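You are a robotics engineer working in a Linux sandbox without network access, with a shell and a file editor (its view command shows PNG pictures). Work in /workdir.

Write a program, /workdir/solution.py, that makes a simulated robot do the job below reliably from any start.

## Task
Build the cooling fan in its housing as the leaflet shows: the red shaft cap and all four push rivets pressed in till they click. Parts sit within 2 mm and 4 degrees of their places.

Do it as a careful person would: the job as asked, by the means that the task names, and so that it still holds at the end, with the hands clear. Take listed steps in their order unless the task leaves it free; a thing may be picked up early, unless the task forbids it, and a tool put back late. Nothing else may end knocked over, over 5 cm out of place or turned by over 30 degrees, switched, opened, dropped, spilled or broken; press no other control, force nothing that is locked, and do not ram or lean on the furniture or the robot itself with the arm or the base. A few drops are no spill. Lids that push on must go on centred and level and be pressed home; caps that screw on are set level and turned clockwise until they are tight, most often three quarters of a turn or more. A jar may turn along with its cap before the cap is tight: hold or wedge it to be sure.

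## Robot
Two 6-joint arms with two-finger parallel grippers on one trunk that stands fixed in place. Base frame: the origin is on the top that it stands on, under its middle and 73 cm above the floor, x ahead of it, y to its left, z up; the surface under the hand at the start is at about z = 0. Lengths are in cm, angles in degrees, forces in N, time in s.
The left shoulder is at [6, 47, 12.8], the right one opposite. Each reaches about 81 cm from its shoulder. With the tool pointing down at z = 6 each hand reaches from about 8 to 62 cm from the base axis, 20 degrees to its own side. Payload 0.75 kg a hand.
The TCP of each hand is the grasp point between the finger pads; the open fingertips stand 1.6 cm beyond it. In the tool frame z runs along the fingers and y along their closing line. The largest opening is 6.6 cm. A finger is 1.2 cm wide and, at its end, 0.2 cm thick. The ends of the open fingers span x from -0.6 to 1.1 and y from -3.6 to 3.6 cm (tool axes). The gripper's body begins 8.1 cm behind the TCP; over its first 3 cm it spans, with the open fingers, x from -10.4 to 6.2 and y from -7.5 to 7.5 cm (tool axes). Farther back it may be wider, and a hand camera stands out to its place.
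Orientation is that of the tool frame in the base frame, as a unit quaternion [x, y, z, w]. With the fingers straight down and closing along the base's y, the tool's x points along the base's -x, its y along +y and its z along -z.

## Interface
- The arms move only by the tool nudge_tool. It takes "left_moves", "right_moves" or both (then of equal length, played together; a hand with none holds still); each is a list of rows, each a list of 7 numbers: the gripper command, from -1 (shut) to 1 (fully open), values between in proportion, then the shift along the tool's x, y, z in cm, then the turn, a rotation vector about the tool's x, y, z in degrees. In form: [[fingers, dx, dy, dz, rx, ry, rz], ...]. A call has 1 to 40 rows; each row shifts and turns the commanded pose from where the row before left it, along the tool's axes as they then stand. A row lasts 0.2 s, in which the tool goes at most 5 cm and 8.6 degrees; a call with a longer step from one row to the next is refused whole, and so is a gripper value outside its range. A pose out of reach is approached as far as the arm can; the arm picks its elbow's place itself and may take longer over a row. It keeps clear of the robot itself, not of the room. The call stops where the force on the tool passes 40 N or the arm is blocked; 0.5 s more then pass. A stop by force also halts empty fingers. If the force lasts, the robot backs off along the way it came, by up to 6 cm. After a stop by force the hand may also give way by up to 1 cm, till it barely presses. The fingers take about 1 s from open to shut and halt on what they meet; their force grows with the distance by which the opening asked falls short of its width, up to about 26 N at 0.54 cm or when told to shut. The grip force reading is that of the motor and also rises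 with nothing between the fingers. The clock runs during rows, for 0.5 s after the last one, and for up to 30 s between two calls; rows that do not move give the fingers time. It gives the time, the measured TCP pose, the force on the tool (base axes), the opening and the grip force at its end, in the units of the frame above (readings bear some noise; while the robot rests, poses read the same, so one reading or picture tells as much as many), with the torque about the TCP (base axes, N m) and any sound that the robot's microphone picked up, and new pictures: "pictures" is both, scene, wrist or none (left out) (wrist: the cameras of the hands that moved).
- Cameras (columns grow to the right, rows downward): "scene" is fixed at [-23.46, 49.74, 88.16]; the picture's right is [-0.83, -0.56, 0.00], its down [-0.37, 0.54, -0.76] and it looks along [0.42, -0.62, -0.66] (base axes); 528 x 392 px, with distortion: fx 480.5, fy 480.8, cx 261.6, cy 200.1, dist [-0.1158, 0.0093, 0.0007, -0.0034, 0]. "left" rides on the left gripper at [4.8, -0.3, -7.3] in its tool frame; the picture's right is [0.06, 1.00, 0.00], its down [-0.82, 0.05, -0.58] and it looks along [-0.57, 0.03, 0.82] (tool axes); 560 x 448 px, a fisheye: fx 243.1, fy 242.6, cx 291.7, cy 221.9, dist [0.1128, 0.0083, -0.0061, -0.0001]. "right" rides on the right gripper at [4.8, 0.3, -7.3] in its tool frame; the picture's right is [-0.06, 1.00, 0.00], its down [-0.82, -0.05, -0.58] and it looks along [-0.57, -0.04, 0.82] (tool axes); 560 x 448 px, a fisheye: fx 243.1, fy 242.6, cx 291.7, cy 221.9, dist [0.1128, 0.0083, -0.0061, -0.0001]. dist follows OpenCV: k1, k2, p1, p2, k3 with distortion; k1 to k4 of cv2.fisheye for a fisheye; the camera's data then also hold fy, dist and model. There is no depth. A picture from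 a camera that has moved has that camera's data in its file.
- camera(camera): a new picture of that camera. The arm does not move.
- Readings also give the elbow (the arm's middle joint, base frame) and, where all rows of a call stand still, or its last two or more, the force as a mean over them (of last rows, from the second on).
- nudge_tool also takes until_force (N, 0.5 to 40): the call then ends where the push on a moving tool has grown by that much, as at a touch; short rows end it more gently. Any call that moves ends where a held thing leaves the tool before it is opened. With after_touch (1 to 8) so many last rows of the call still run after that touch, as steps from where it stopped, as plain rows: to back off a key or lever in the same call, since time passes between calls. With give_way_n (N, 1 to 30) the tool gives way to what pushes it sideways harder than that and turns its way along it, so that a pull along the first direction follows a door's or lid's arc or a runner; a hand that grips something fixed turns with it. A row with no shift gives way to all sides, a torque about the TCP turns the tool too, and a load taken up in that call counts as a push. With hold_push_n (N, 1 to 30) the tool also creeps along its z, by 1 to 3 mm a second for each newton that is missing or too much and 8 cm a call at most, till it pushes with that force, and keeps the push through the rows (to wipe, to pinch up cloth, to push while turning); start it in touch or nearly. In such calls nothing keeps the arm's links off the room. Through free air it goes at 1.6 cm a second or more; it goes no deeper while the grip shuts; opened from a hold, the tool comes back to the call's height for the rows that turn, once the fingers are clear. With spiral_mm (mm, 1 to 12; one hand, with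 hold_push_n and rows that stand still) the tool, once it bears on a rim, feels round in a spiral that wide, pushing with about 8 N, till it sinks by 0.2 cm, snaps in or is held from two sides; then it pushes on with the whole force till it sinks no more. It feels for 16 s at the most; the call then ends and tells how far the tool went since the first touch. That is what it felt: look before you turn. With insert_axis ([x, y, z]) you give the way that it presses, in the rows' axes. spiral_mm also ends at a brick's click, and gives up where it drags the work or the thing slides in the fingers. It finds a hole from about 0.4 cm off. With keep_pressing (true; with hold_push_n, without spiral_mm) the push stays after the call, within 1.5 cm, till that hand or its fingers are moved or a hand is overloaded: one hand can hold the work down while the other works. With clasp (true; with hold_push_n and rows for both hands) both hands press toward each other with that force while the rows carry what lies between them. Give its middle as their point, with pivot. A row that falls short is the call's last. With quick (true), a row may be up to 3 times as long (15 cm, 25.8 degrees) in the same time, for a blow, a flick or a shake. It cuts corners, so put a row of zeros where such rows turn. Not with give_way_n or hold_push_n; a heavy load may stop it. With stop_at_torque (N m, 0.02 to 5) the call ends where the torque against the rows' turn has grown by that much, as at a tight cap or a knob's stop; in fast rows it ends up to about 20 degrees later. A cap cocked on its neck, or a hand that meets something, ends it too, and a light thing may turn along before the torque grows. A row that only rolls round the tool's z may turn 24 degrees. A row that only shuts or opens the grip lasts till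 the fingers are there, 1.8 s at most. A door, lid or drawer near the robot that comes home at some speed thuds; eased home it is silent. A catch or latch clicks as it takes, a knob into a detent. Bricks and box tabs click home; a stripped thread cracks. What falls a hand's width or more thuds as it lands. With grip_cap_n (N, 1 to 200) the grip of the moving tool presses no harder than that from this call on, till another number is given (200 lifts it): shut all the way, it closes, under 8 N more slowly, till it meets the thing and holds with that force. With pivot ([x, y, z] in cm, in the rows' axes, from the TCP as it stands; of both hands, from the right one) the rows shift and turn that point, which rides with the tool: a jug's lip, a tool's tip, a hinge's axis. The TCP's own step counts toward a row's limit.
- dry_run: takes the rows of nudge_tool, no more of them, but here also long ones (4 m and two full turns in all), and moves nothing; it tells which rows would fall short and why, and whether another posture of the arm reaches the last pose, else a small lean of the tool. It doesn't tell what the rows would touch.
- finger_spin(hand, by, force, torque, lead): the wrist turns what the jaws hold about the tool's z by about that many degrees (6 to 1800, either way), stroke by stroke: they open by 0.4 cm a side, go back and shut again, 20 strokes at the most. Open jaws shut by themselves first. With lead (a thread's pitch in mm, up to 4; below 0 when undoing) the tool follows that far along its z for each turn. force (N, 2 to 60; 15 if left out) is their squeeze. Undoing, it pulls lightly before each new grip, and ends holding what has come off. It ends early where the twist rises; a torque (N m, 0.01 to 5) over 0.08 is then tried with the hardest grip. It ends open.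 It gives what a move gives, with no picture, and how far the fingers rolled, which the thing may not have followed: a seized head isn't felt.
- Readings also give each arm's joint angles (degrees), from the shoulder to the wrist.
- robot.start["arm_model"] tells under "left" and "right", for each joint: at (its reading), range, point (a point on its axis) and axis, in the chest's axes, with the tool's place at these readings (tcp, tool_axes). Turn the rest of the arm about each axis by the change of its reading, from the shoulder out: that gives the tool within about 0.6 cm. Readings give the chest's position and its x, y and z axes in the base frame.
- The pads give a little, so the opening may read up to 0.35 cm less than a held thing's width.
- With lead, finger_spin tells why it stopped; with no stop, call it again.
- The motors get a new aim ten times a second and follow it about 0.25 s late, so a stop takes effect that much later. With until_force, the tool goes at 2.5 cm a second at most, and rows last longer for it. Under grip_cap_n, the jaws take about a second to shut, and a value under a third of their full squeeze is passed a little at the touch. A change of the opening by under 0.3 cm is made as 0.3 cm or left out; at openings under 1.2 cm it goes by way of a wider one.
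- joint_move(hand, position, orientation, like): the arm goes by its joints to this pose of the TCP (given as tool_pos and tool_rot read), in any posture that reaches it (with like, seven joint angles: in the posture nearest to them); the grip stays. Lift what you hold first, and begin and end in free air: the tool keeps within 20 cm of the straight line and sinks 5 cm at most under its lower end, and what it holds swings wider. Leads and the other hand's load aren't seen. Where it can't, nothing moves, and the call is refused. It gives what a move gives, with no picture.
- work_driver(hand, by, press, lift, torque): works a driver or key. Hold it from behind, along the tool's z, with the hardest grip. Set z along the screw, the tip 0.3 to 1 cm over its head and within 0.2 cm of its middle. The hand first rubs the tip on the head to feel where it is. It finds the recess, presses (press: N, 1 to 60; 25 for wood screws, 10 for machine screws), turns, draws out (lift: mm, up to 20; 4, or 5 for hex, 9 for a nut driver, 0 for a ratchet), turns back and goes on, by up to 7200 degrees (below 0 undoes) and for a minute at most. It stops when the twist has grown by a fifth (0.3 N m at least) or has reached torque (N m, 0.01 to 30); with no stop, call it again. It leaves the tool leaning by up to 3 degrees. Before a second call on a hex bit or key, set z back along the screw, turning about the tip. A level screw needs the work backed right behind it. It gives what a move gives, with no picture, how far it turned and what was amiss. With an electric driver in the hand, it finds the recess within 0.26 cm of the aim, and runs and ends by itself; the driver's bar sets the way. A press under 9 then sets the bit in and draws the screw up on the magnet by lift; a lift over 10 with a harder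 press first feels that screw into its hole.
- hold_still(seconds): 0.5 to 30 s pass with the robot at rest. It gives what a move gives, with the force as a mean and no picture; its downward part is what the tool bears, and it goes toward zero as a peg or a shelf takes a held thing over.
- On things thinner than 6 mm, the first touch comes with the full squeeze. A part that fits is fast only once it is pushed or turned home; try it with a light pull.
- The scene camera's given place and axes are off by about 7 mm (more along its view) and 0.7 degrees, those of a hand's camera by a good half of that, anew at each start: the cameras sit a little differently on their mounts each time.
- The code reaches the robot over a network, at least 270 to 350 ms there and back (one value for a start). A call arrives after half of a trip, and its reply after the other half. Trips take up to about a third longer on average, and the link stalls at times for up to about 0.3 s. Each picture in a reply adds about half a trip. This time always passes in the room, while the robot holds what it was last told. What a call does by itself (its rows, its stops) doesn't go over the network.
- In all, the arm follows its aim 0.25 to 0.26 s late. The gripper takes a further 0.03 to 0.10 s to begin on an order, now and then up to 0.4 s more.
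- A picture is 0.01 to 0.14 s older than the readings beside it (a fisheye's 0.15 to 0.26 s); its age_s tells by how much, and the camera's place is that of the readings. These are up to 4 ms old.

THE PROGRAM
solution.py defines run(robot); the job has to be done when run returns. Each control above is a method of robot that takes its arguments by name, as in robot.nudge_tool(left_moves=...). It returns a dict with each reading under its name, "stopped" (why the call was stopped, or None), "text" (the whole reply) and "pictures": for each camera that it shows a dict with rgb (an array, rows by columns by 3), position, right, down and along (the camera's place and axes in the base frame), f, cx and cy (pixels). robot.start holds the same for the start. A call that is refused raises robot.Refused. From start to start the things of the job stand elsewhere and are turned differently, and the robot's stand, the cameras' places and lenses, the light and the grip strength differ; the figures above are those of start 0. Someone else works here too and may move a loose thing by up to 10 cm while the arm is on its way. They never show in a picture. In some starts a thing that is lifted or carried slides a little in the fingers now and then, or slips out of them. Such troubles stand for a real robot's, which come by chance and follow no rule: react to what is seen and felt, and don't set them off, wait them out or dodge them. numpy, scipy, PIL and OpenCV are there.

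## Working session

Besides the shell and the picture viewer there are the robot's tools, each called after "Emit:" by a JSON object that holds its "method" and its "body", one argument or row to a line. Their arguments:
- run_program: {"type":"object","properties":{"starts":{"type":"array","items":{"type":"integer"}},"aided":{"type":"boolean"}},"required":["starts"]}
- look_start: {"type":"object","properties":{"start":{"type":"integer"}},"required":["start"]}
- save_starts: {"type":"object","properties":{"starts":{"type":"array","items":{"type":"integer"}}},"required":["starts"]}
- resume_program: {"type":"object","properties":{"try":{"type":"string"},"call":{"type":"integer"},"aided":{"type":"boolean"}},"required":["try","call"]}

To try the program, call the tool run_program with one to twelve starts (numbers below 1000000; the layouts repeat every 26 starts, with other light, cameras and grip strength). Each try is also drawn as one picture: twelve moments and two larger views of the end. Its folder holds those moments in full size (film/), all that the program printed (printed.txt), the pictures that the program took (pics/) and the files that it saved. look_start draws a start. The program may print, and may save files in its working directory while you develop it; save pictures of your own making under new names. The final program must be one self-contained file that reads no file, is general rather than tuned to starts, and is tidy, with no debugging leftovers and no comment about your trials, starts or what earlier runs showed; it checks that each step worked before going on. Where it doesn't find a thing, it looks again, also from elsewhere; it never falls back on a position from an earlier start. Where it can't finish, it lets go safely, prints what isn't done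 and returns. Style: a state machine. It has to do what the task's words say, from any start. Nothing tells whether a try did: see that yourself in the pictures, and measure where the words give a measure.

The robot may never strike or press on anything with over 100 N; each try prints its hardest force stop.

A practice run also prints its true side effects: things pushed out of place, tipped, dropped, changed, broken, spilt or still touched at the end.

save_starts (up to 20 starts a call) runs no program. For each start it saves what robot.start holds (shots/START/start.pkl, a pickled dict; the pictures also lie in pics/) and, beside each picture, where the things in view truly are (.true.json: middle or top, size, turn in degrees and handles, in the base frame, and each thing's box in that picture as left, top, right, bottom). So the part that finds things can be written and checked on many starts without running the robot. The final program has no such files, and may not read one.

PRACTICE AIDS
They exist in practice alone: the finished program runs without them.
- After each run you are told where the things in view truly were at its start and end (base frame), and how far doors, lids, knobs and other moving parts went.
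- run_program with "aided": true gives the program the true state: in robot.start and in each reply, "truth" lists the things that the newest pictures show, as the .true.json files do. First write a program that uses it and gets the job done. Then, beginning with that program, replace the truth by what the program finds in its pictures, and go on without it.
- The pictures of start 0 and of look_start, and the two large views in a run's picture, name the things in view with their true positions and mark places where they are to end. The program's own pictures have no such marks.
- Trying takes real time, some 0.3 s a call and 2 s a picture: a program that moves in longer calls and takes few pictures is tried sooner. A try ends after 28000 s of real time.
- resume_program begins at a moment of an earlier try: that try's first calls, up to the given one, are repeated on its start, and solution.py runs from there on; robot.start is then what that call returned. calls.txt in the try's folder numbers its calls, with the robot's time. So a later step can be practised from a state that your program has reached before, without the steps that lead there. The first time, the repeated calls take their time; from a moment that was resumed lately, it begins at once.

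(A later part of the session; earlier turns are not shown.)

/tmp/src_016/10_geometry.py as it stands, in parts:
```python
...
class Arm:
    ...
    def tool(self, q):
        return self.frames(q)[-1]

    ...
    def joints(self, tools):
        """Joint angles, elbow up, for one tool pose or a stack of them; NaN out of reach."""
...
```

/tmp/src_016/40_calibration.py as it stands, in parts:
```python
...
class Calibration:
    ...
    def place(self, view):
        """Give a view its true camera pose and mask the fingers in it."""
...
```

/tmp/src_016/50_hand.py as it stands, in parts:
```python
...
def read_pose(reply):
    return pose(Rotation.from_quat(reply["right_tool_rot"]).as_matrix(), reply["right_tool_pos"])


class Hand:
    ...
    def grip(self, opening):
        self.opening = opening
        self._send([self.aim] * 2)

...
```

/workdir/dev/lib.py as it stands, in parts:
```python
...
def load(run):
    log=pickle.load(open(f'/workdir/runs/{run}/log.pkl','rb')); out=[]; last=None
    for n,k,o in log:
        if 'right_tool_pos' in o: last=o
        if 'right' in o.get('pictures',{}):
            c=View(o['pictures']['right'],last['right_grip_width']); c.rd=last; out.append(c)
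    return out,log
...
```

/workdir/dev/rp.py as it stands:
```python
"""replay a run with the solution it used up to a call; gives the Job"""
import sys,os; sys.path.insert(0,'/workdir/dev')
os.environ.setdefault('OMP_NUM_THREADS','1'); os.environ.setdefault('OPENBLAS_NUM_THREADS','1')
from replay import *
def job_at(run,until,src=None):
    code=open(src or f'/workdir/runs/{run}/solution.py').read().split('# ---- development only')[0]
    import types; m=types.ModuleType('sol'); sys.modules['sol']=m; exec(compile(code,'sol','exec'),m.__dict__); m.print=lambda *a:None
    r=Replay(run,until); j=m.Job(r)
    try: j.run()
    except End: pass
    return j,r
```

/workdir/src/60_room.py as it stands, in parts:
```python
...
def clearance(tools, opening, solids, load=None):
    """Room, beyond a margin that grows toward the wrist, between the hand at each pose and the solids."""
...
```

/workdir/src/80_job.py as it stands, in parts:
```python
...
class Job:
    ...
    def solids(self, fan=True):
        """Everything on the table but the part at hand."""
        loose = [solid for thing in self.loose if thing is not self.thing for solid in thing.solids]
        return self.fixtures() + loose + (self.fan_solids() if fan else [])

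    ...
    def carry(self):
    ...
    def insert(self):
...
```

Emit:
{"method": "run_program", "body": {
  "starts": [1,22,24,6,11,42,45,40],
  "aided": true
}}

```text
start 1: the program ran to its end; ended at 747 s after 434 calls; force stops 0; side effects: none; picture: runs/018_start1/film.png
truly, at the start (base frame, cm): fan housing middle [36.0, -10.5, 2.1], turned -90.0 degrees; fan rotor middle [38.8, -25.9, 1.2], turned -76.0 degrees; finger guard middle [37.0, -42.3, 1.4], turned 120.0 degrees; shaft cap middle [10.3, -18.9, 0.6], turned -50.0 degrees; push rivet middle [15.5, -20.0, 0.7], turned 73.0 degrees; push rivet middle [45.2, -1.1, 0.7], turned 149.0 degrees; push rivet middle [35.7, -1.2, 0.7], turned -90.0 degrees; push rivet middle [27.8, -12.8, 0.7], turned -54.0 degrees; pink parts pad middle [35.0, 50.5, 0.6], turned -90.0 degrees; cooling fan leaflet middle [60.2, -33.9, 13.3], turned -86.0 degrees; power board leaflet middle [62.4, 30.0, 13.3], turned -90.0 degrees; rivet rack middle [24.0, -14.0, 0.8], turned -90.0 degrees; contact tip rack middle [26.0, 75.5, 0.6], turned -90.0 degrees; control card middle [41.5, 12.9, 3.2], turned 180.0 degrees; cartridge fuse middle [33.5, 12.8, 1.7], turned -90.0 degrees; cartridge fuse middle [27.5, 12.8, 1.7], turned -90.0 degrees
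truly, at the end (base frame, cm): fan housing middle [35.9, -10.8, 2.1], turned -91.0 degrees; fan rotor middle [35.9, -10.8, 2.2], turned -43.0 degrees; finger guard middle [35.9, -10.7, 4.9], turned 179.0 degrees; shaft cap middle [35.9, -10.8, 4.0], turned -80.0 degrees; push rivet middle [41.1, -16.1, 4.0], turned 149.0 degrees; push rivet middle [30.6, -15.9, 4.0], turned 123.0 degrees; push rivet middle [30.8, -5.4, 4.0], turned -55.0 degrees; push rivet middle [41.3, -5.6, 4.0], turned 149.0 degrees; cooling fan leaflet middle [60.2, -33.9, 13.3], turned -86.0 degrees; pink parts pad middle [35.0, 50.5, 0.6], turned -90.0 degrees; power board leaflet middle [62.4, 30.0, 13.3], turned -90.0 degrees; rivet rack middle [24.0, -14.0, 0.8], turned -90.0 degrees; contact tip rack middle [26.0, 75.5, 0.6], turned -90.0 degrees; control card middle [41.5, 12.9, 3.2], turned 180.0 degrees; cartridge fuse middle [33.5, 12.8, 1.7], turned -90.0 degrees; cartridge fuse middle [27.5, 12.8, 1.7], turned -90.0 degrees
The fan is built.

start 22: the program ran to its end; ended at 736 s after 431 calls; force stops 0; side effects: none; picture: runs/018_start22/film.png
truly, at the start (base frame, cm): fan housing middle [39.0, -3.2, 2.1], turned 54.0 degrees; fan rotor middle [38.7, -20.6, 1.2], turned -110.0 degrees; finger guard middle [39.8, -40.5, 1.4], turned 122.0 degrees; shaft cap middle [14.9, -21.9, 0.6], turned 1.0 degrees; push rivet middle [19.4, -8.6, 0.7], turned -9.0 degrees; push rivet middle [27.3, -3.3, 0.7], turned -8.0 degrees; push rivet middle [22.7, -22.0, 0.7], turned 89.0 degrees; push rivet middle [9.0, -13.0, 0.7], turned 102.0 degrees; pink parts pad middle [35.0, 55.5, 0.6], turned -90.0 degrees; power board leaflet middle [62.4, 35.0, 13.3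], turned -90.0 degrees; control card middle [41.5, 17.9, 3.2], turned 180.0 degrees; cartridge fuse middle [33.5, 17.8, 1.7], turned -90.0 degrees; cartridge fuse middle [27.5, 17.8, 1.7], turned -90.0 degrees; grey parts pad middle [35.0, 14.5, 1.1], turned -90.0 degrees; finned rectifier middle [42.0, 11.3, 3.0], turned 0.0 degrees; board transformer middle [34.0, 11.2, 2.9], turned 0.0 degrees
truly, at the end (base frame, cm): fan housing middle [38.4, -2.6, 2.1], turned 58.0 degrees; fan rotor middle [38.4, -2.6, 2.2], turned -74.0 degrees; finger guard middle [38.4, -2.6, 4.9], turned -122.0 degrees; shaft cap middle [38.4, -2.6, 4.0], turned -50.0 degrees; push rivet middle [40.1, -9.9, 4.0], turned -35.0 degrees; push rivet middle [45.6, -1.0, 4.0], turned 177.0 degrees; push rivet middle [31.2, -4.3, 4.0], turned -151.0 degrees; push rivet middle [36.7, 4.6, 4.0], turned 177.0 degrees; pink parts pad middle [35.0, 55.5, 0.6], turned -90.0 degrees; power board leaflet middle [62.4, 35.0, 13.3], turned -90.0 degrees; cooling fan leaflet middle [60.5, -16.7, 13.3], turned -92.0 degrees; control card middle [41.5, 17.9, 3.2], turned 180.0 degrees; cartridge fuse middle [33.5, 17.8, 1.7], turned -90.0 degrees; cartridge fuse middle [27.5, 17.8, 1.7], turned -90.0 degrees; grey parts pad middle [35.0, 14.5, 1.1], turned -90.0 degrees; finned rectifier middle [42.0, 11.3, 3.0], turned 0.0 degrees
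The fan is built.

start 24: the program ran to its end; ended at 690 s after 399 calls; force stops 0; side effects: none; picture: runs/018_start24/film.png
truly, at the start (base frame, cm): fan housing middle [36.6, -4.0, 2.1], turned -87.0 degrees; fan rotor middle [39.5, -18.4, 1.2], turned -85.0 degrees; finger guard middle [24.7, -34.3, 1.4], turned -106.0 degrees; shaft cap middle [42.6, -38.3, 0.6], turned 144.0 degrees; push rivet middle [45.9, -6.4, 0.7], turned -130.0 degrees; push rivet middle [27.0, -11.5, 0.7], turned -79.0 degrees; push rivet middle [17.6, -10.7, 0.7], turned 149.0 degrees; push rivet middle [26.6, 5.1, 0.7], turned -12.0 degrees; board transformer middle [34.0, 11.2, 2.9], turned 0.0 degrees; terminal block middle [27.0, 11.2, 2.0], turned -90.0 degrees; rivet rack middle [24.0, -9.0, 0.8], turned -90.0 degrees; finned rectifier middle [42.0, 11.3, 3.0], turned 0.0 degrees; grey parts pad middle [35.0, 14.5, 1.1], turned -90.0 degrees; cartridge fuse middle [27.5, 17.8, 1.7], turned -90.0 degrees; cartridge fuse middle [33.5, 17.8, 1.7], turned -90.0 degrees; control card middle [41.5, 17.9, 3.2], turned 180.0 degrees
truly, at the end (base frame, cm): fan housing middle [37.1, -3.9, 2.1], turned -87.0 degrees; fan rotor middle [37.1, -3.9, 2.2], turned -71.0 degrees; finger guard middle [37.1, -3.9, 4.9], turned -177.0 degrees; shaft cap middle [37.1, -3.9, 4.0], turned -169.0 degrees; push rivet middle [42.6, -8.9, 4.0], turned 123.0 degrees; push rivet middle [32.1, -9.5, 4.0], turned -53.0 degrees; push rivet middle [42.1, 1.6, 4.0], turned -155.0 degrees; push rivet middle [31.6, 1.0, 4.0], turned -30.0 degrees; cooling fan leaflet middle [59.8, -23.3, 13.3], turned -86.0 degrees; pink parts pad middle [35.0, 55.5, 0.6], turned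 -90.0 degrees; power board leaflet middle [62.4, 35.0, 13.3], turned -90.0 degrees; control card middle [41.5, 17.9, 3.2], turned 180.0 degrees; cartridge fuse middle [33.5, 17.8, 1.7], turned -90.0 degrees; cartridge fuse middle [27.5, 17.8, 1.7], turned -90.0 degrees; grey parts pad middle [35.0, 14.5, 1.1], turned -90.0 degrees; board transformer middle [34.0, 11.2, 2.9], turned 0.0 degrees
The fan is built.

start 6: the program ran to its end; ended at 499 s after 273 calls; force stops 0; side effects: none; picture: runs/018_start6/film.png
truly, at the start (base frame, cm): fan housing middle [37.0, -10.9, 2.1], turned 92.0 degrees; fan rotor middle [35.8, -26.5, 1.2], turned -83.0 degrees; finger guard middle [27.7, -45.0, 1.4], turned 154.0 degrees; shaft cap middle [41.4, -39.4, 0.6], turned 128.0 degrees; push rivet middle [14.4, -11.5, 0.7], turned 101.0 degrees; push rivet middle [18.0, -16.1, 0.7], turned -130.0 degrees; push rivet middle [44.7, -1.3, 0.7], turned -35.0 degrees; board transformer middle [34.0, 6.2, 2.9], turned 0.0 degrees; terminal block middle [27.0, 6.2, 2.0], turned -90.0 degrees; cartridge fuse middle [27.5, 12.8, 1.7], turned -90.0 degrees; finned rectifier middle [42.0, 6.3, 3.0], turned 0.0 degrees; grey parts pad middle [35.0, 9.5, 1.1], turned -90.0 degrees; cartridge fuse middle [33.5, 12.8, 1.7], turned -90.0 degrees; control card middle [41.5, 12.9, 3.2], turned 180.0 degrees; rivet rack middle [24.0, -14.0, 0.8], turned -90.0 degrees; cooling fan leaflet middle [59.8, -28.1, 13.3], turned -90.0 degrees
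truly, at the end (base frame, cm): fan housing middle [37.0, -10.9, 2.1], turned 92.0 degrees; fan rotor middle [36.2, -11.3, 5.3], turned -60.0 degrees; finger guard middle [27.7, -45.0, 1.4], turned 154.0 degrees; shaft cap middle [41.4, -39.4, 0.6], turned 128.0 degrees; push rivet middle [14.4, -11.5, 0.7], turned 101.0 degrees; push rivet middle [18.0, -16.1, 0.7], turned -130.0 degrees; push rivet middle [44.7, -1.3, 0.7], turned -35.0 degrees; push rivet middle [45.4, -21.7, 0.7], turned -82.0 degrees; cooling fan leaflet middle [59.8, -28.1, 13.3], turned -90.0 degrees; pink parts pad middle [35.0, 50.5, 0.6], turned -90.0 degrees; power board leaflet middle [62.4, 30.0, 13.3], turned -90.0 degrees; control card middle [41.5, 12.9, 3.2], turned 180.0 degrees; cartridge fuse middle [33.5, 12.8, 1.7], turned -90.0 degrees; cartridge fuse middle [27.5, 12.8, 1.7], turned -90.0 degrees; grey parts pad middle [35.0, 9.5, 1.1], turned -90.0 degrees; rivet rack middle [24.0, -14.0, 0.8], turned -90.0 degrees
GRASP: stopped in row 6 (right hand): the held thing left the tool; the commanded pose is now the measured one
CARRY: stopped in row 11 (right hand): the held thing left the tool; the commanded pose is now the measured one
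Not fitted: rotor, shaft cap, finger guard, 4 of the 4 push rivets.

start 11: the program ran to its end; ended at 663 s after 403 calls; force stops 0; side effects: none; picture: runs/018_start11/film.png
truly, at the start (base frame, cm): fan housing middle [37.8, -3.4, 2.1], turned 19.0 degrees; fan rotor middle [36.1, -21.4, 1.2], turned -72.0 degrees; finger guard middle [18.8, -29.9, 1.4], turned 8.0 degrees; shaft cap middle [7.2, -8.9, 0.6], turned -82.0 degrees; push rivet middle [25.5, -9.0, 0.7], turned -66.0 degrees; push rivet middle [13.1, -0.9, 0.7], turned 159.0 degrees; push rivet middle [41.7, -32.8, 0.7], turned -2.0 degrees; push rivet middle [14.5, -18.7, 0.7], turned 65.0 degrees; pink parts pad middle [30.0, 55.5, 0.6], turned -90.0 degrees; power board leaflet middle [57.4, 35.0, 13.3], turned -90.0 degrees; control card middle [36.5, 17.9, 3.2], turned 180.0 degrees; cartridge fuse middle [28.5, 17.8, 1.7], turned -90.0 degrees; cartridge fuse middle [22.5, 17.8, 1.7], turned -90.0 degrees; grey parts pad middle [30.0, 14.5, 1.1], turned -90.0 degrees; finned rectifier middle [37.0, 11.3, 3.0], turned 0.0 degrees; cooling fan leaflet middle [57.1, -22.7, 13.3], turned -90.0 degrees
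truly, at the end (base frame, cm): fan housing middle [37.3, -3.2, 2.1], turned 20.0 degrees; fan rotor middle [37.4, -3.2, 2.2], turned -75.0 degrees; finger guard middle [37.4, -3.2, 4.9], turned 110.0 degrees; shaft cap middle [37.3, -3.2, 4.0], turned -106.0 degrees; push rivet middle [40.4, 3.5, 4.0], turned -99.0 degrees; push rivet middle [34.2, -10.0, 4.0], turned 141.0 degrees; push rivet middle [30.6, -0.1, 4.0], turned 0.0 degrees; push rivet middle [44.1, -6.3, 4.0], turned 148.0 degrees; pink parts pad middle [30.0, 55.5, 0.6], turned -90.0 degrees; power board leaflet middle [57.4, 35.0, 13.3], turned -90.0 degrees; cooling fan leaflet middle [57.1, -22.7, 13.3], turned -90.0 degrees; control card middle [36.5, 17.9, 3.2], turned 180.0 degrees; cartridge fuse middle [28.5, 17.8, 1.7], turned -90.0 degrees; cartridge fuse middle [22.5, 17.8, 1.7], turned -90.0 degrees; grey parts pad middle [30.0, 14.5, 1.1], turned -90.0 degrees; finned rectifier middle [37.0, 11.3, 3.0], turned 0.0 degrees
The fan is built.

start 42: the program ran to its end; ended at 485 s after 291 calls; force stops 0; side effects: none; picture: runs/018_start42/film.png
truly, at the start (base frame, cm): fan housing middle [34.8, -5.1, 2.1], turned -68.0 degrees; fan rotor middle [36.0, -22.2, 1.2], turned -88.0 degrees; finger guard middle [32.4, -37.7, 1.4], turned -56.0 degrees; shaft cap middle [10.5, -5.6, 0.6], turned 37.0 degrees; push rivet middle [13.8, -30.4, 0.7], turned 99.0 degrees; push rivet middle [11.2, -20.1, 0.7], turned -178.0 degrees; push rivet middle [23.1, -8.8, 0.7], turned -97.0 degrees; push rivet middle [15.0, -12.0, 0.7], turned 114.0 degrees; board transformer middle [29.0, 11.2, 2.9], turned 0.0 degrees; finned rectifier middle [37.0, 11.3, 3.0],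 turned 0.0 degrees; terminal block middle [22.0, 11.2, 2.0], turned -90.0 degrees; rivet rack middle [19.0, -9.0, 0.8], turned -90.0 degrees; grey parts pad middle [30.0, 14.5, 1.1], turned -90.0 degrees; control card middle [36.5, 17.9, 3.2], turned 180.0 degrees; cartridge fuse middle [28.5, 17.8, 1.7], turned -90.0 degrees; cartridge fuse middle [22.5, 17.8, 1.7], turned -90.0 degrees
truly, at the end (base frame, cm): fan housing middle [34.7, -5.2, 2.1], turned -68.0 degrees; fan rotor middle [34.7, -5.2, 2.2], turned -64.0 degrees; finger guard middle [34.7, -5.1, 4.9], turned -68.0 degrees; shaft cap middle [34.7, -5.2, 4.0], turned 13.0 degrees; push rivet middle [13.8, -30.4, 0.7], turned 99.0 degrees; push rivet middle [11.2, -20.1, 0.7], turned -178.0 degrees; push rivet middle [23.1, -8.8, 0.7], turned -97.0 degrees; push rivet middle [15.0, -12.0, 0.7], turned 114.0 degrees; cooling fan leaflet middle [55.9, -29.9, 13.3], turned -86.0 degrees; power board leaflet middle [57.4, 35.0, 13.3], turned -90.0 degrees; pink parts pad middle [30.0, 55.5, 0.6], turned -90.0 degrees; control card middle [36.5, 17.9, 3.2], turned 180.0 degrees; cartridge fuse middle [28.5, 17.8, 1.7], turned -90.0 degrees; cartridge fuse middle [22.5, 17.8, 1.7], turned -90.0 degrees; grey parts pad middle [30.0, 14.5, 1.1], turned -90.0 degrees; finned rectifier middle [37.0, 11.3, 3.0], turned 0.0 degrees
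ALIGN: stopped in row 7 (right hand): the held thing left the tool; the commanded pose is now the measured one
Not fitted: finger guard, 4 of the 4 push rivets.

start 45: the program ran to its end; ended at 614 s after 281 calls; force stops 0; side effects: none; picture: runs/018_start45/film.png
truly, at the start (base frame, cm): fan housing middle [29.7, -1.2, 2.1], turned -96.0 degrees; fan rotor middle [36.4, -15.2, 1.2], turned -91.0 degrees; finger guard middle [35.7, -45.3, 1.4], turned 70.0 degrees; shaft cap middle [28.0, -13.0, 0.6], turned -172.0 degrees; push rivet middle [11.3, -8.7, 0.7], turned 58.0 degrees; push rivet middle [29.7, -31.9, 0.7], turned -149.0 degrees; push rivet middle [14.4, -34.4, 0.7], turned 138.0 degrees; push rivet middle [10.1, 0.4, 0.7], turned -122.0 degrees; pink parts pad middle [30.0, 55.5, 0.6], turned -90.0 degrees; power board leaflet middle [57.4, 35.0, 13.3], turned -90.0 degrees; control card middle [36.5, 17.9, 3.2], turned 180.0 degrees; cartridge fuse middle [28.5, 17.8, 1.7], turned -90.0 degrees; cartridge fuse middle [22.5, 17.8, 1.7], turned -90.0 degrees; grey parts pad middle [30.0, 14.5, 1.1], turned -90.0 degrees; finned rectifier middle [37.0, 11.3, 3.0], turned 0.0 degrees; board transformer middle [29.0, 11.2, 2.9], turned 0.0 degrees
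truly, at the end (base frame, cm): fan housing middle [29.7, -1.2, 2.1], turned -96.0 degrees; fan rotor middle [32.3, -4.8, 4.8], turned -86.0 degrees; finger guard middle [35.7, -45.3, 1.4], turned 70.0 degrees; shaft cap middle [28.0, -13.0, 0.6], turned -172.0 degrees; push rivet middle [11.3, -8.7, 0.7], turned 58.0 degrees; push rivet middle [29.7, -31.9, 0.7], turned -149.0 degrees; push rivet middle [14.4, -34.4, 0.7], turned 138.0 degrees; push rivet middle [10.1, 0.4, 0.7], turned -122.0 degrees; pink parts pad middle [30.0, 55.5, 0.6], turned -90.0 degrees; power board leaflet middle [57.4, 35.0, 13.3], turned -90.0 degrees; cooling fan leaflet middle [55.7, -13.9, 13.3], turned -85.0 degrees; control card middle [36.5, 17.9, 3.2], turned 180.0 degrees; cartridge fuse middle [28.5, 17.8, 1.7], turned -90.0 degrees; cartridge fuse middle [22.5, 17.8, 1.7], turned -90.0 degrees; grey parts pad middle [30.0, 14.5, 1.1], turned -90.0 degrees; finned rectifier middle [37.0, 11.3, 3.0], turned 0.0 degrees
CARRY: stopped in row 9 (right hand): the held thing left the tool; the commanded pose is now the measured one
Not fitted: rotor, shaft cap, finger guard, 4 of the 4 push rivets.

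start 40: the program ran to its end; ended at 865 s after 493 calls; force stops 0; side effects: none; picture: runs/018_start40/film.png
truly, at the start (base frame, cm): fan housing middle [43.4, -3.2, 2.1], turned 83.0 degrees; fan rotor middle [42.4, -19.3, 1.2], turned -107.0 degrees; finger guard middle [27.3, -40.1, 1.4], turned -5.0 degrees; shaft cap middle [30.9, -24.3, 0.6], turned 71.0 degrees; push rivet middle [21.6, 9.6, 0.7], turned -149.0 degrees; push rivet middle [32.2, -0.5, 0.7], turned 148.0 degrees; push rivet middle [22.1, -22.4, 0.7], turned -98.0 degrees; push rivet middle [17.5, -17.5, 0.7], turned -108.0 degrees; terminal block middle [27.0, 11.2, 2.0], turned -90.0 degrees; board transformer middle [34.0, 11.2, 2.9], turned 0.0 degrees; rivet rack middle [24.0, -9.0, 0.8], turned -90.0 degrees; finned rectifier middle [42.0, 11.3, 3.0], turned 0.0 degrees; grey parts pad middle [35.0, 14.5, 1.1], turned -90.0 degrees; cartridge fuse middle [27.5, 17.8, 1.7], turned -90.0 degrees; cartridge fuse middle [33.5, 17.8, 1.7], turned -90.0 degrees; control card middle [41.5, 17.9, 3.2], turned 180.0 degrees
truly, at the end (base frame, cm): fan housing middle [42.9, -3.3, 2.1], turned 84.0 degrees; fan rotor middle [42.9, -3.3, 2.2], turned -124.0 degrees; finger guard middle [42.9, -3.3, 4.9], turned -96.0 degrees; shaft cap middle [42.9, -3.3, 4.0], turned 80.0 degrees; push rivet middle [21.6, 9.6, 0.7], turned -149.0 degrees; push rivet middle [47.5, -9.1, 4.0], turned -98.0 degrees; push rivet middle [48.7, 1.3, 4.0], turned -158.0 degrees; push rivet middle [38.3, 2.5, 4.0], turned -171.0 degrees; cooling fan leaflet middle [61.7, -22.6, 13.3], turned -90.0 degrees; pink parts pad middle [35.0, 55.5, 0.6], turned -90.0 degrees; control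 card middle [41.5, 17.9, 3.2], turned 180.0 degrees; power board leaflet middle [62.4, 35.0, 13.3], turned -90.0 degrees; cartridge fuse middle [33.5, 17.8, 1.7], turned -90.0 degrees; cartridge fuse middle [27.5, 17.8, 1.7], turned -90.0 degrees; grey parts pad middle [35.0, 14.5, 1.1], turned -90.0 degrees; board transformer middle [34.0, 11.2, 2.9], turned 0.0 degrees
APPROACH: there is no room to take the push rivet
GRASP: the fingers have met something beside the push rivet
Not fitted: 1 of the 4 push rivets.
```

```bash
cd /workdir && python dev/summ.py 018 | cut -c1-260; for s in 6 45 42; do echo == $s; grep -B4 -A5 "TROUBLE" runs/018_start$s/out.txt | cut -c1-150 | grep -v "^  settled"; done
```

```text
018_start1 END 434 cpu 21 {'SURVEY': 2, 'CIRCLE': 2} snap 9,9,12,9,9 a_cap 1.00 a_gua 0.90 a_riv 0.77 a_rot 0.13 c_cap 1.00 c_gua 0.87 c_hea 0.71 c_hub 0.93 fan 0.74 fanN 15.00 held 0.58
018_start6 END 273 cpu 21 {'SURVEY': 8, 'CIRCLE': 2, 'ALIGN': 0, 'RECOVER': 2} snap  a_rot 0.87 held 0.90
       !! TROUBLE 83 stopped in row 6 (right hand): the held thing left the tool; the commanded pose is now the measured one | width 0.0 | ['stopped in row 6 (right hand): the held thing left the tool; the commanded pose is now the mea
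       !! TROUBLE 143 stopped in row 11 (right hand): the held thing left the tool; the commanded pose is now the measured one | width 0.48 | ['stopped in row 11 (right hand): the held thing left the tool; the commanded pose is now the
018_start11 END 403 cpu 15 {'ALIGN': 8} snap 9,12,12,9,9 a_cap 0.92 a_gua 0.94 a_riv 0.76 a_rot 0.89 c_cap 0.98 c_gua 0.91 c_hea 0.70 c_hub 0.93 fan 0.74 fanN 10.00 held 0.46
018_start22 END 431 cpu 16 {'ALIGN': 8} snap 12,12,9,9,12 a_cap 0.98 a_gua 0.88 a_riv 0.77 a_rot 0.90 c_cap 1.00 c_gua 0.88 c_hea 0.67 c_hub 0.93 fan 0.74 fanN 27.00 held 0.67
018_start24 END 399 cpu 15 {} snap 9,19,15,6,9 a_cap 0.98 a_gua 0.93 a_riv 0.85 a_rot 0.90 c_cap 1.00 c_gua 0.85 c_hea 0.67 c_hub 0.93 fan 0.66 fanN 13.00 held 0.50
018_start40 END 493 cpu 20 {'SURVEY': 7, 'ALIGN': 6, 'RECOVER': 1} snap 9,15,9,12 a_cap 1.00 a_gua 0.89 a_riv 0.79 a_rot 0.86 c_cap 0.93 c_gua 0.86 c_hea 0.83 c_hub 0.85 fan 0.68 fanN 10.00 held 0.60
       !! TROUBLE 364 the fingers have met something beside the push rivet | width 2.18 | []
018_start42 END 291 cpu 16 {'SURVEY': 7, 'ALIGN': 3, 'RECOVER': 1} snap 9 a_cap 1.00 a_gua 0.85 a_rot 0.84 c_cap 1.00 c_hub 0.90 fan 0.97 fanN 43.00 held 0.58
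       !! TROUBLE 161 stopped in row 7 (right hand): the held thing left the tool; the commanded pose is now the measured one | width 0.0 | ['stopped in row 7 (right hand): the held thing left the tool; the commanded pose is now the me
018_start45 END 281 cpu 31 {'SURVEY': 7, 'CIRCLE': 6, 'ALIGN': 0, 'RECOVER': 1} snap  a_rot 0.89 held 0.84
       !! TROUBLE 81 stopped in row 9 (right hand): the held thing left the tool; the commanded pose is now the measured one | width 0.0 | ['stopped in row 9 (right hand): the held thing left the tool; the commanded pose is now the mea
== 6
73 GRASP rotor t=167
  grip 82 4.08 27.9
  !! TROUBLE 83 stopped in row 6 (right hand): the held thing left the tool; the commanded pose is now the measured one | width 0.0 | ['stopped in row
   T fan rotor 35.5 -26.3 1.2 -81.0 0 [0.0, 2.4]
83 RECOVER rotor t=181
86 SURVEY rotor t=186
  fan (array([ 38.21, -11.44]), 2)
111 CIRCLE rotor t=222
--
  grip 139 3.99 28.0
  held 141 ['123 0.90', '123 0.90'] [ 0.03 -0.03  0.04 -0.02  0.13  0.35] w 3.99
   T fan rotor 35.5 -26.2 4.1 -81.0 1 [2.9, 5.4]
141 CARRY rotor t=291
  !! TROUBLE 143 stopped in row 11 (right hand): the held thing left the tool; the commanded pose is now the measured one | width 0.48 | ['stopped in 
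   T fan rotor 36.2 -11.3 5.3 -60.0 4 [3.7, 7.0]
143 RECOVER rotor t=295
146 SURVEY rotor t=300
  fan None
171 SURVEY rotor t=337
== 45
  grip 77 4.07 33.5
  held 79 ['117 0.84', '117 0.84'] [-0.05  0.01 -0.13 -0.08 -0.37 -0.18] w 4.07
   T fan rotor 36.5 -15.3 4.1 -91.0 0 [2.9, 5.3]
79 CARRY rotor t=164
  !! TROUBLE 81 stopped in row 9 (right hand): the held thing left the tool; the commanded pose is now the measured one | width 0.0 | ['stopped in row
   T fan rotor 32.3 -4.8 4.8 -86.0 18 [1.6, 8.1]
81 RECOVER rotor t=168
84 SURVEY rotor t=172
  fan (array([30.57, -1.19]), -6)
109 CIRCLE rotor t=210
== 42
   T finger guard 38.1 -6.7 8.7 -68.0 0 [7.3, 10.1]
159 ALIGN finger guard t=286
  held 160 ['139 0.68', '139 0.68'] [ 0.01  0.   -0.01  0.13  0.14  0.04] w 3.17
  fit_fan 160 69 1.00 [-0.01 -0.05  0.   -0.04  0.01  0.02]
  !! TROUBLE 161 stopped in row 7 (right hand): the held thing left the tool; the commanded pose is now the measured one | width 0.0 | ['stopped in ro
   T finger guard 34.7 -5.1 4.9 -68.0 0 [3.5, 6.2]
161 RECOVER finger guard t=290
164 SURVEY finger guard t=294
  fan None
189 SURVEY finger guard t=330
```

```bash
cd /workdir && grep "found push\|boards\|TROUBLE\|APPROACH push\|GRASP push\|search.*rivet\|T push" runs/018_start40/out.txt | cut -c1-200 | grep -v "4\.[0-9] -\?[0-9.]* [01] \[\|[5-8]\.[0-9] -\?[0-9.]* [012] \[" | tail -42
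```

```text
  boards ['58.1 -22.4', '58.5 35.2'] boxes ['39.9 53.5 1.3 5.2', '35.5 36.8 10.8 7.8', '35.5 36.8 9.8 6.8', '34.6 14.8 6.4 10.4', '34.6 14.8 5.4 9.4', '23.8 -8.9 9.1 1.9']
166 APPROACH push rivet t=308
  search 170 rivet_edges 63 0.93 at [ 21.9  -22.04   0.75] d [ 0.19  0.07  0.11  0.05 -0.01 -0.5 ]
170 GRASP push rivet t=319
   T push rivet 22.1 -22.5 3.9 127.0 90 [3.2, 4.5]
   T push rivet 38.2 -27.7 0.7 176.0 90 [-0.1, 1.4]
187 APPROACH push rivet t=345
  search 191 rivet_edges 62 0.89 at [ 38.02 -27.34   0.86] d [ -0.1   -0.18   0.11  -0.23  -0.03 -14.84]
191 APPROACH push rivet t=350
  search 195 rivet_edges 56 0.80 at [ 38.03 -27.32   0.85] d [ 0.01  0.02  0.08  0.01 -0.    0.19]
198 GRASP push rivet t=365
   T push rivet 38.1 -27.6 3.6 175.0 90 [2.8, 4.3]
223 INSERT push rivet t=412
236 APPROACH push rivet t=434
  search 240 rivet_edges 62 0.89 at [ 17.28 -17.22   0.72] d [ 0.1  -0.07  0.07 -0.06  0.02  1.1 ]
240 GRASP push rivet t=444
   T push rivet 17.5 -17.4 3.9 -36.0 90 [3.2, 4.5]
   T push rivet 28.5 -21.0 0.7 -92.0 90 [-0.1, 1.4]
258 APPROACH push rivet t=474
  search 262 rivet_edges 56 0.79 at [ 28.38 -20.84   0.8 ] d [-0.24  0.02  0.03  0.    0.   17.34]
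262 APPROACH push rivet t=479
  search 266 rivet_edges 55 0.79 at [ 28.38 -20.82   0.78] d [-0.    0.02  0.01 -0.   -0.04 -0.33]
269 GRASP push rivet t=495
   T push rivet 28.5 -20.9 3.5 -95.0 90 [2.7, 4.4]
290 INSERT push rivet t=528
301 APPROACH push rivet t=545
  search 305 rivet_edges 46 0.79 at [32.04 -0.33  0.7 ] d [-0.02 -0.17  0.06 -0.09 -0.15 -0.23]
305 GRASP push rivet t=552
   T push rivet 32.3 -0.6 3.7 180.0 90 [3.0, 4.3]
   T push rivet 38.4 -14.8 0.7 11.0 90 [-0.1, 1.4]
318 APPROACH push rivet t=574
  search 322 rivet_edges 49 0.86 at [ 38.14 -14.7    0.83] d [ 0.03 -0.09  0.06 -0.25 -0.05  1.31]
324 GRASP push rivet t=583
   T push rivet 38.6 -14.7 3.8 11.0 90 [3.0, 4.5]
341 INSERT push rivet t=614
353 APPROACH push rivet t=633
353 APPROACH push rivet t=633
  search 357 rivet_edges 59 0.83 at [21.26  9.79  0.61] d [-0.23  0.09 -0.04  0.02 -0.04  1.37]
357 APPROACH push rivet t=642
  search 361 rivet_edges 61 0.86 at [21.27  9.79  0.6 ] d [ 0.01  0.   -0.   -0.01  0.01  0.1 ]
361 GRASP push rivet t=647
  !! TROUBLE 364 the fingers have met something beside the push rivet | width 2.18 | []
```

```bash
cd /workdir && grep -A30 "^353 APPROACH" runs/018_start40/out.txt | cut -c1-170 | head -34; grep "found push" runs/018_start40/out.txt; cat > /tmp/c4.py <<'E'
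import sys; sys.path.insert(0,'/workdir/dev')
from rp import *
import numpy as np,cv2,glob
np.set_printoptions(precision=2,suppress=True,linewidth=170)
j,r=job_at('018_start40',362); m=sys.modules['sol']
print(j.thing.place, j.grip)
t=j.thing.place@j.grip.tool; print(m.carry(t,m.TIP),[round(m.clearance(t[None],j.grip.opening,[s])[0],2) for s in j.solids()])
for n in range(360,368):
    o=r.log[n][2]
    if 'right_tool_pos' in o: 
        t=j.calibration.tool(j.hand.arm.joints(m.read_pose(o))); print(n,r.log[n][0],m.carry(t,m.TIP),o['right_ft_force'],o['right_joint angles'])
g=lambda f:(255*(cv2.imread(f)/255.)**.7).astype(np.uint8)
ims=[g(r.log[361][2]['file']),g(sorted(glob.glob('runs/018_start40/pics/*_right.png'))[-5]),g(sorted(glob.glob('runs/018_start45/pics/*_right.png'))[-3]),g(sorted(glob.glob('runs/018_start6/pics/*_right.png'))[-5])]
cv2.imwrite('/tmp/a.png',np.vstack([np.hstack(ims[:2]),np.hstack(ims[2:])]))
E
python /tmp/c4.py
```

```text
353 APPROACH push rivet t=633
353 CHOOSE push rivet t=633
353 APPROACH push rivet t=633
  go 356 [73. 52. 41.  3. 80. 60.] cost 1.63/1.63 miss [0.09 0.26 0.  ]
  search 357 rivet_edges 59 0.83 at [21.26  9.79  0.61] d [-0.23  0.09 -0.04  0.02 -0.04  1.37]
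357 APPROACH push rivet t=642
  go 360 [73. 52. 41.  3. 81. 59.] cost 1.46/1.46 miss [0.08 0.08 0.07]
  search 361 rivet_edges 61 0.86 at [21.27  9.79  0.6 ] d [ 0.01  0.   -0.   -0.01  0.01  0.1 ]
361 GRASP push rivet t=647
  settled 1 [0.04 0.05 0.26] [-0.45  0.03 -0.1 ]
  !! TROUBLE 364 the fingers have met something beside the push rivet | width 2.18 | []
364 RECOVER push rivet t=651
366 SURVEY push rivet t=654
  fan None
391 SURVEY push rivet t=696
  fan None
416 SURVEY push rivet t=736
  fan None
441 SURVEY push rivet t=777
  fan None
466 SURVEY push rivet t=818
  fan None
491 SURVEY push rivet t=858
491 FINISH push rivet t=858
  go 493 [10.  4. 84. -0. 92.  1.] cost 0.00/0.00 miss [-0.15 -0.11  0.01]
END 493 cpu 20
  found push rivet ['21.8 -21.8 -98 0.93', '17.3 -16.9 -109 0.78', '32.3 -0.3 146 0.77', '-6.5 5.1 -69 0.69', '21.7 9.8 -151 0.69', '25.9 5.8 -166 0.58', '6.1 23.2 -52 0.57', '62.4 -55.9 115 0.57']
[[-0.86  0.51  0.   21.52]
 [-0.51 -0.86  0.    9.95]
 [ 0.    0.    1.   -0.05]
 [ 0.    0.    0.    1.  ]] Grip(tool=array([[ 0.97, -0.26, -0.03, -0.42],
       [-0.26, -0.96, -0.12,  0.22],
       [-0.  ,  0.12, -0.99,  1.86],
       [ 0.  ,  0.  ,  0.  ,  1.  ]]), opening=2.2, widths=(0.25, 2.4), cost=0.34027777777777785, fits=False)
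[21.65 10.07  0.21] [np.float64(11.46), np.float64(37.98), np.float64(57.01), np.float64(22.7), np.float64(21.36), np.float64(36.9), np.float64(12.34), np.float64(11.27), np.float64(0.65), np.float64(1.71), np.float64(5.82), np.float64(2.11), np.float64(2.4), np.float64(15.04), np.float64(14.85), np.float64(66.66), np.float64(66.13), np.float64(8.68), np.float64(14.85), np.float64(10.07), np.float64(13.5), np.float64(16.46), np.float64(8.39), np.float64(21.45)]
360 nudge_tool [21.72 10.13  3.28] [-1.0, -2.3, -0.6] [73.0, 52.4, 0.0, 41.1, 2.9, 80.7, 59.0]
361 nudge_tool [21.71 10.15  3.29] [-1.3, -2.4, -0.3] [73.0, 52.4, 0.0, 41.1, 2.9, 80.7, 59.0]
362 nudge_tool [21.69 10.12  1.87] [0.9, 2.0, 0.9] [73.0, 52.7, 0.0, 43.2, 3.0, 78.3, 59.0]
363 nudge_tool [21.7  10.12  0.93] [3.7, 11.1, -0.4] [73.1, 52.7, 0.0, 45.1, 2.9, 76.2, 58.7]
364 nudge_tool [21.74 10.2   0.96] [1.3, 4.1, 0.1] [73.0, 52.7, 0.0, 45.1, 2.9, 75.9, 58.7]
365 nudge_tool [21.76 10.33  2.55] [-1.3, -2.6, -3.2] [73.1, 52.7, 0.0, 42.0, 2.8, 79.2, 58.7]
366 joint_move [21.75 10.37  2.49] [3.3, 11.2, 1.2] [73.1, 52.6, 0.0, 42.2, 3.0, 78.8, 58.7]
367 nudge_tool [21.69 10.11  2.4 ] [0.3, 2.2, -0.8] [73.1, 52.6, 0.0, 42.4, 2.9, 79.3, 58.5]
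```

View /tmp/a.png

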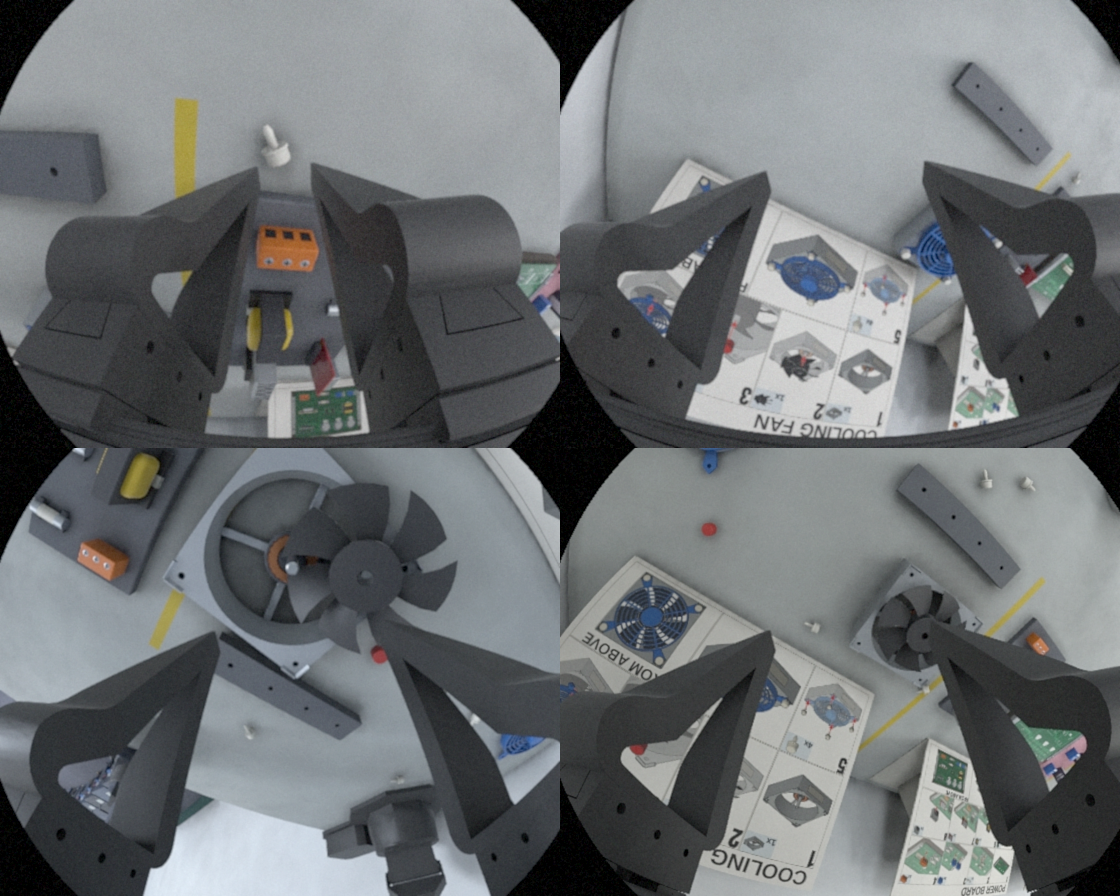

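```bash
cd /workdir && cat > dev/slides.py <<'E'
import sys,glob,re,numpy as np
for d in sorted(sum((glob.glob(f'/workdir/runs/{a}_start*') for a in sys.argv[1:]),[])):
    cur='';out=[]
    for l in open(d+'/out.txt'):
        if re.match(r'\d+ [A-Z]',l): cur=' '.join(l.split()[1:4])
        if l.startswith('  held'):
            v=np.array(re.findall(r'\] \[(.*?)\]',l)[0].split(),float)
            if np.abs(v[:3]).max()>(.25 if 'rivet' in cur else .16) or np.abs(v[3:]).max()>1.5: out.append('%s %s %s'%(l.split()[1],cur[:16],v))
    if out: print(d.split('/')[-1],*out,sep='\n    ')
E
python dev/slides.py 015 016 018 | cut -c1-100; python - <<'E'
import sys; sys.path.insert(0,'/workdir/dev')
from lib import *
for run,ns in (('018_start6',(82,83,143)),('018_start45',(81,)),('018_start42',(161,))):
    log=pickle.load(open(f'/workdir/runs/{run}/log.pkl','rb'))
    for n in ns: o=log[n][2]; print(run,n,o['t']-log[n-1][2].get('t',0),len(log[n][1]['right_moves']),o['right_tool_pos'],o['right_grip_width'],o['right_grasp_force'],[l for l in o['text'].split('\n') if not l.startswith(('left','right','chest','t:'))][1:])
E
```

```text
016_start22
    148 ALIGN finger gua [ 0.    0.01  0.38  0.3   0.09 -1.09]
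016_start9
    80 ALIGN rotor t=17 [ 0.01 -0.    0.03 -0.17  0.29 -1.82]
    86 ALIGN rotor t=17 [ 0.01  0.   -0.05 -0.26 -0.28 -2.49]
018_start42
    122 GRASP shaft cap [-0.02 -0.03  0.09  0.01 -1.65  0.  ]
018_start6 82 1.6999999999999886 2 [36.02, -26.69, 3.53] 4.08 27.9 []
018_start6 83 2.4000000000000057 7 [36.12, -26.63, 6.44] 0.0 22.3 []
018_start6 143 295.0 11 [36.96, -11.56, 10.32] 0.48 0.0 []
018_start45 81 167.5 11 [30.54, -2.09, 10.73] 0.0 22.5 []
018_start42 161 3.099999999999966 7 [34.99, -5.92, 9.21] 0.0 25.3 []
```

```bash
cd /workdir && python - <<'E'
import sys; sys.path.insert(0,'/workdir/dev')
from lib import *
import re
F=[]
for d in sorted(glob.glob('/workdir/runs/01[568]_start*')):
    log=pickle.load(open(d+'/log.pkl','rb')); t=open(d+'/out.txt').read()
    for a,b in re.findall(r'(\d+) GRASP.*\n(?:  .*\n)*?  grip (\d+)',t):
        f=[log[n][2]['right_ft_force'][2] for n in range(int(a)+1,int(b)) if 'right_ft_force' in log[n][2]]
        F.append((max(f),d[-12:],a,f))
F.sort(reverse=True); print(len(F),np.percentile([f[0] for f in F],[10,50,90,97]))
for f in F[:8]: print(f)
E
grep -n "lying\|\.posts\|\.rest\|Plan(\|spots(\|blurred(" src/*.py | cut -c1-120
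```

```text
130 [2.   2.5  3.1  3.51]
(11.5, '/016_start22', '166', [2.4, 6.4, 9.0, 11.5, 7.6, -3.2])
(3.8, '/018_start40', '106', [1.9, 2.5, 1.9, 2.9, -3.2, 3.8])
(3.7, '/016_start19', '424', [2.5, -3.6, 2.5, 2.2, 1.3, 1.7, 3.7, -4.1])
(3.6, 's/015_start5', '152', [3.6, 2.8, 2.5, -0.3])
(3.5, 's/018_start1', '180', [3.2, 3.5, 2.2, 0.8, -0.2])
(3.5, '/018_start11', '272', [1.7, 1.9, -2.7, 2.5, 3.5, 2.3, -2.7, 2.2])
(3.4, 's/018_start1', '342', [2.2, 1.7, 3.4, 2.8, 2.2, 2.5, 0.7])
(3.4, 's/015_start0', '97', [2.4, -2.0, 3.4, 2.3])
src/30_models.py:211:def lying(x, y, yaw):
src/70_plan.py:39:def blurred(image, width):
src/70_plan.py:63:        self.gleam = cv2.morphologyEx(blurred(np.log(colour.min(-1) + 0.1), 0.12), cv2.MORPH_TOPHAT,
src/70_plan.py:75:    def spots(self, feature, radius, around, solids, count):
src/70_plan.py:77:        soft = blurred(feature, 0.15 * around)
src/70_plan.py:81:        score = np.where(self.outside(solids, 0.0) & self.in_reach, blurred(feature, radius / 2) - sur
src/70_plan.py:87:        paper = blurred(np.clip(-self.blueness, -0.1, 0.1) * 4 - np.clip(self.darkness, -0.5, 0.1), 0.
src/70_plan.py:111:        tint = blurred(self.blueness, 0.2)
src/75_parts.py:77:RIVET = Part("push rivet", rivet_edges, lying(0.3, 0, 180), ((0, 0, 0.85, 1.3), (1.0, 0, 0.45, 0.9)),
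src/75_parts.py:92:        place = where @ inverse(self.part.rest)
src/75_parts.py:97:        return self.place @ self.part.rest
src/75_parts.py:101:        return [post(self.place @ shift(x, y), radius, top) for x, y, radius, top in self.part.posts
src/75_parts.py:106:    guesses = [place @ turn(Z * angle) @ part.rest for angle in part.headings]
src/80_job.py:110:        outline = [ring(radius, z, 12, 0, centre=(x, y))[:, POINT] for x, y, radius, top in part.posts
src/80_job.py:111:        return carry(self.held @ inverse(part.rest), np.vstack(outline))
src/80_job.py:162:        plan = Plan(views, self.shoulder, z)
src/80_job.py:167:                for spot in plan.spots(getattr(plan, feature), radius, around, self.structure, 8)]
src/80_job.py:277:        self.boards = self.boards or Plan(views, self.shoulder).boards()
src/80_job.py:280:        plan = Plan(views, self.shoulder)
src/80_job.py:286:        plan = Plan(views, self.shoulder)
src/80_job.py:297:        for spot in plan.spots(getattr(plan, feature), radius, around, solids, 12 if part is RIVET els
src/80_job.py:390:        tools = places @ part.rest @ inverse(self.held)
```

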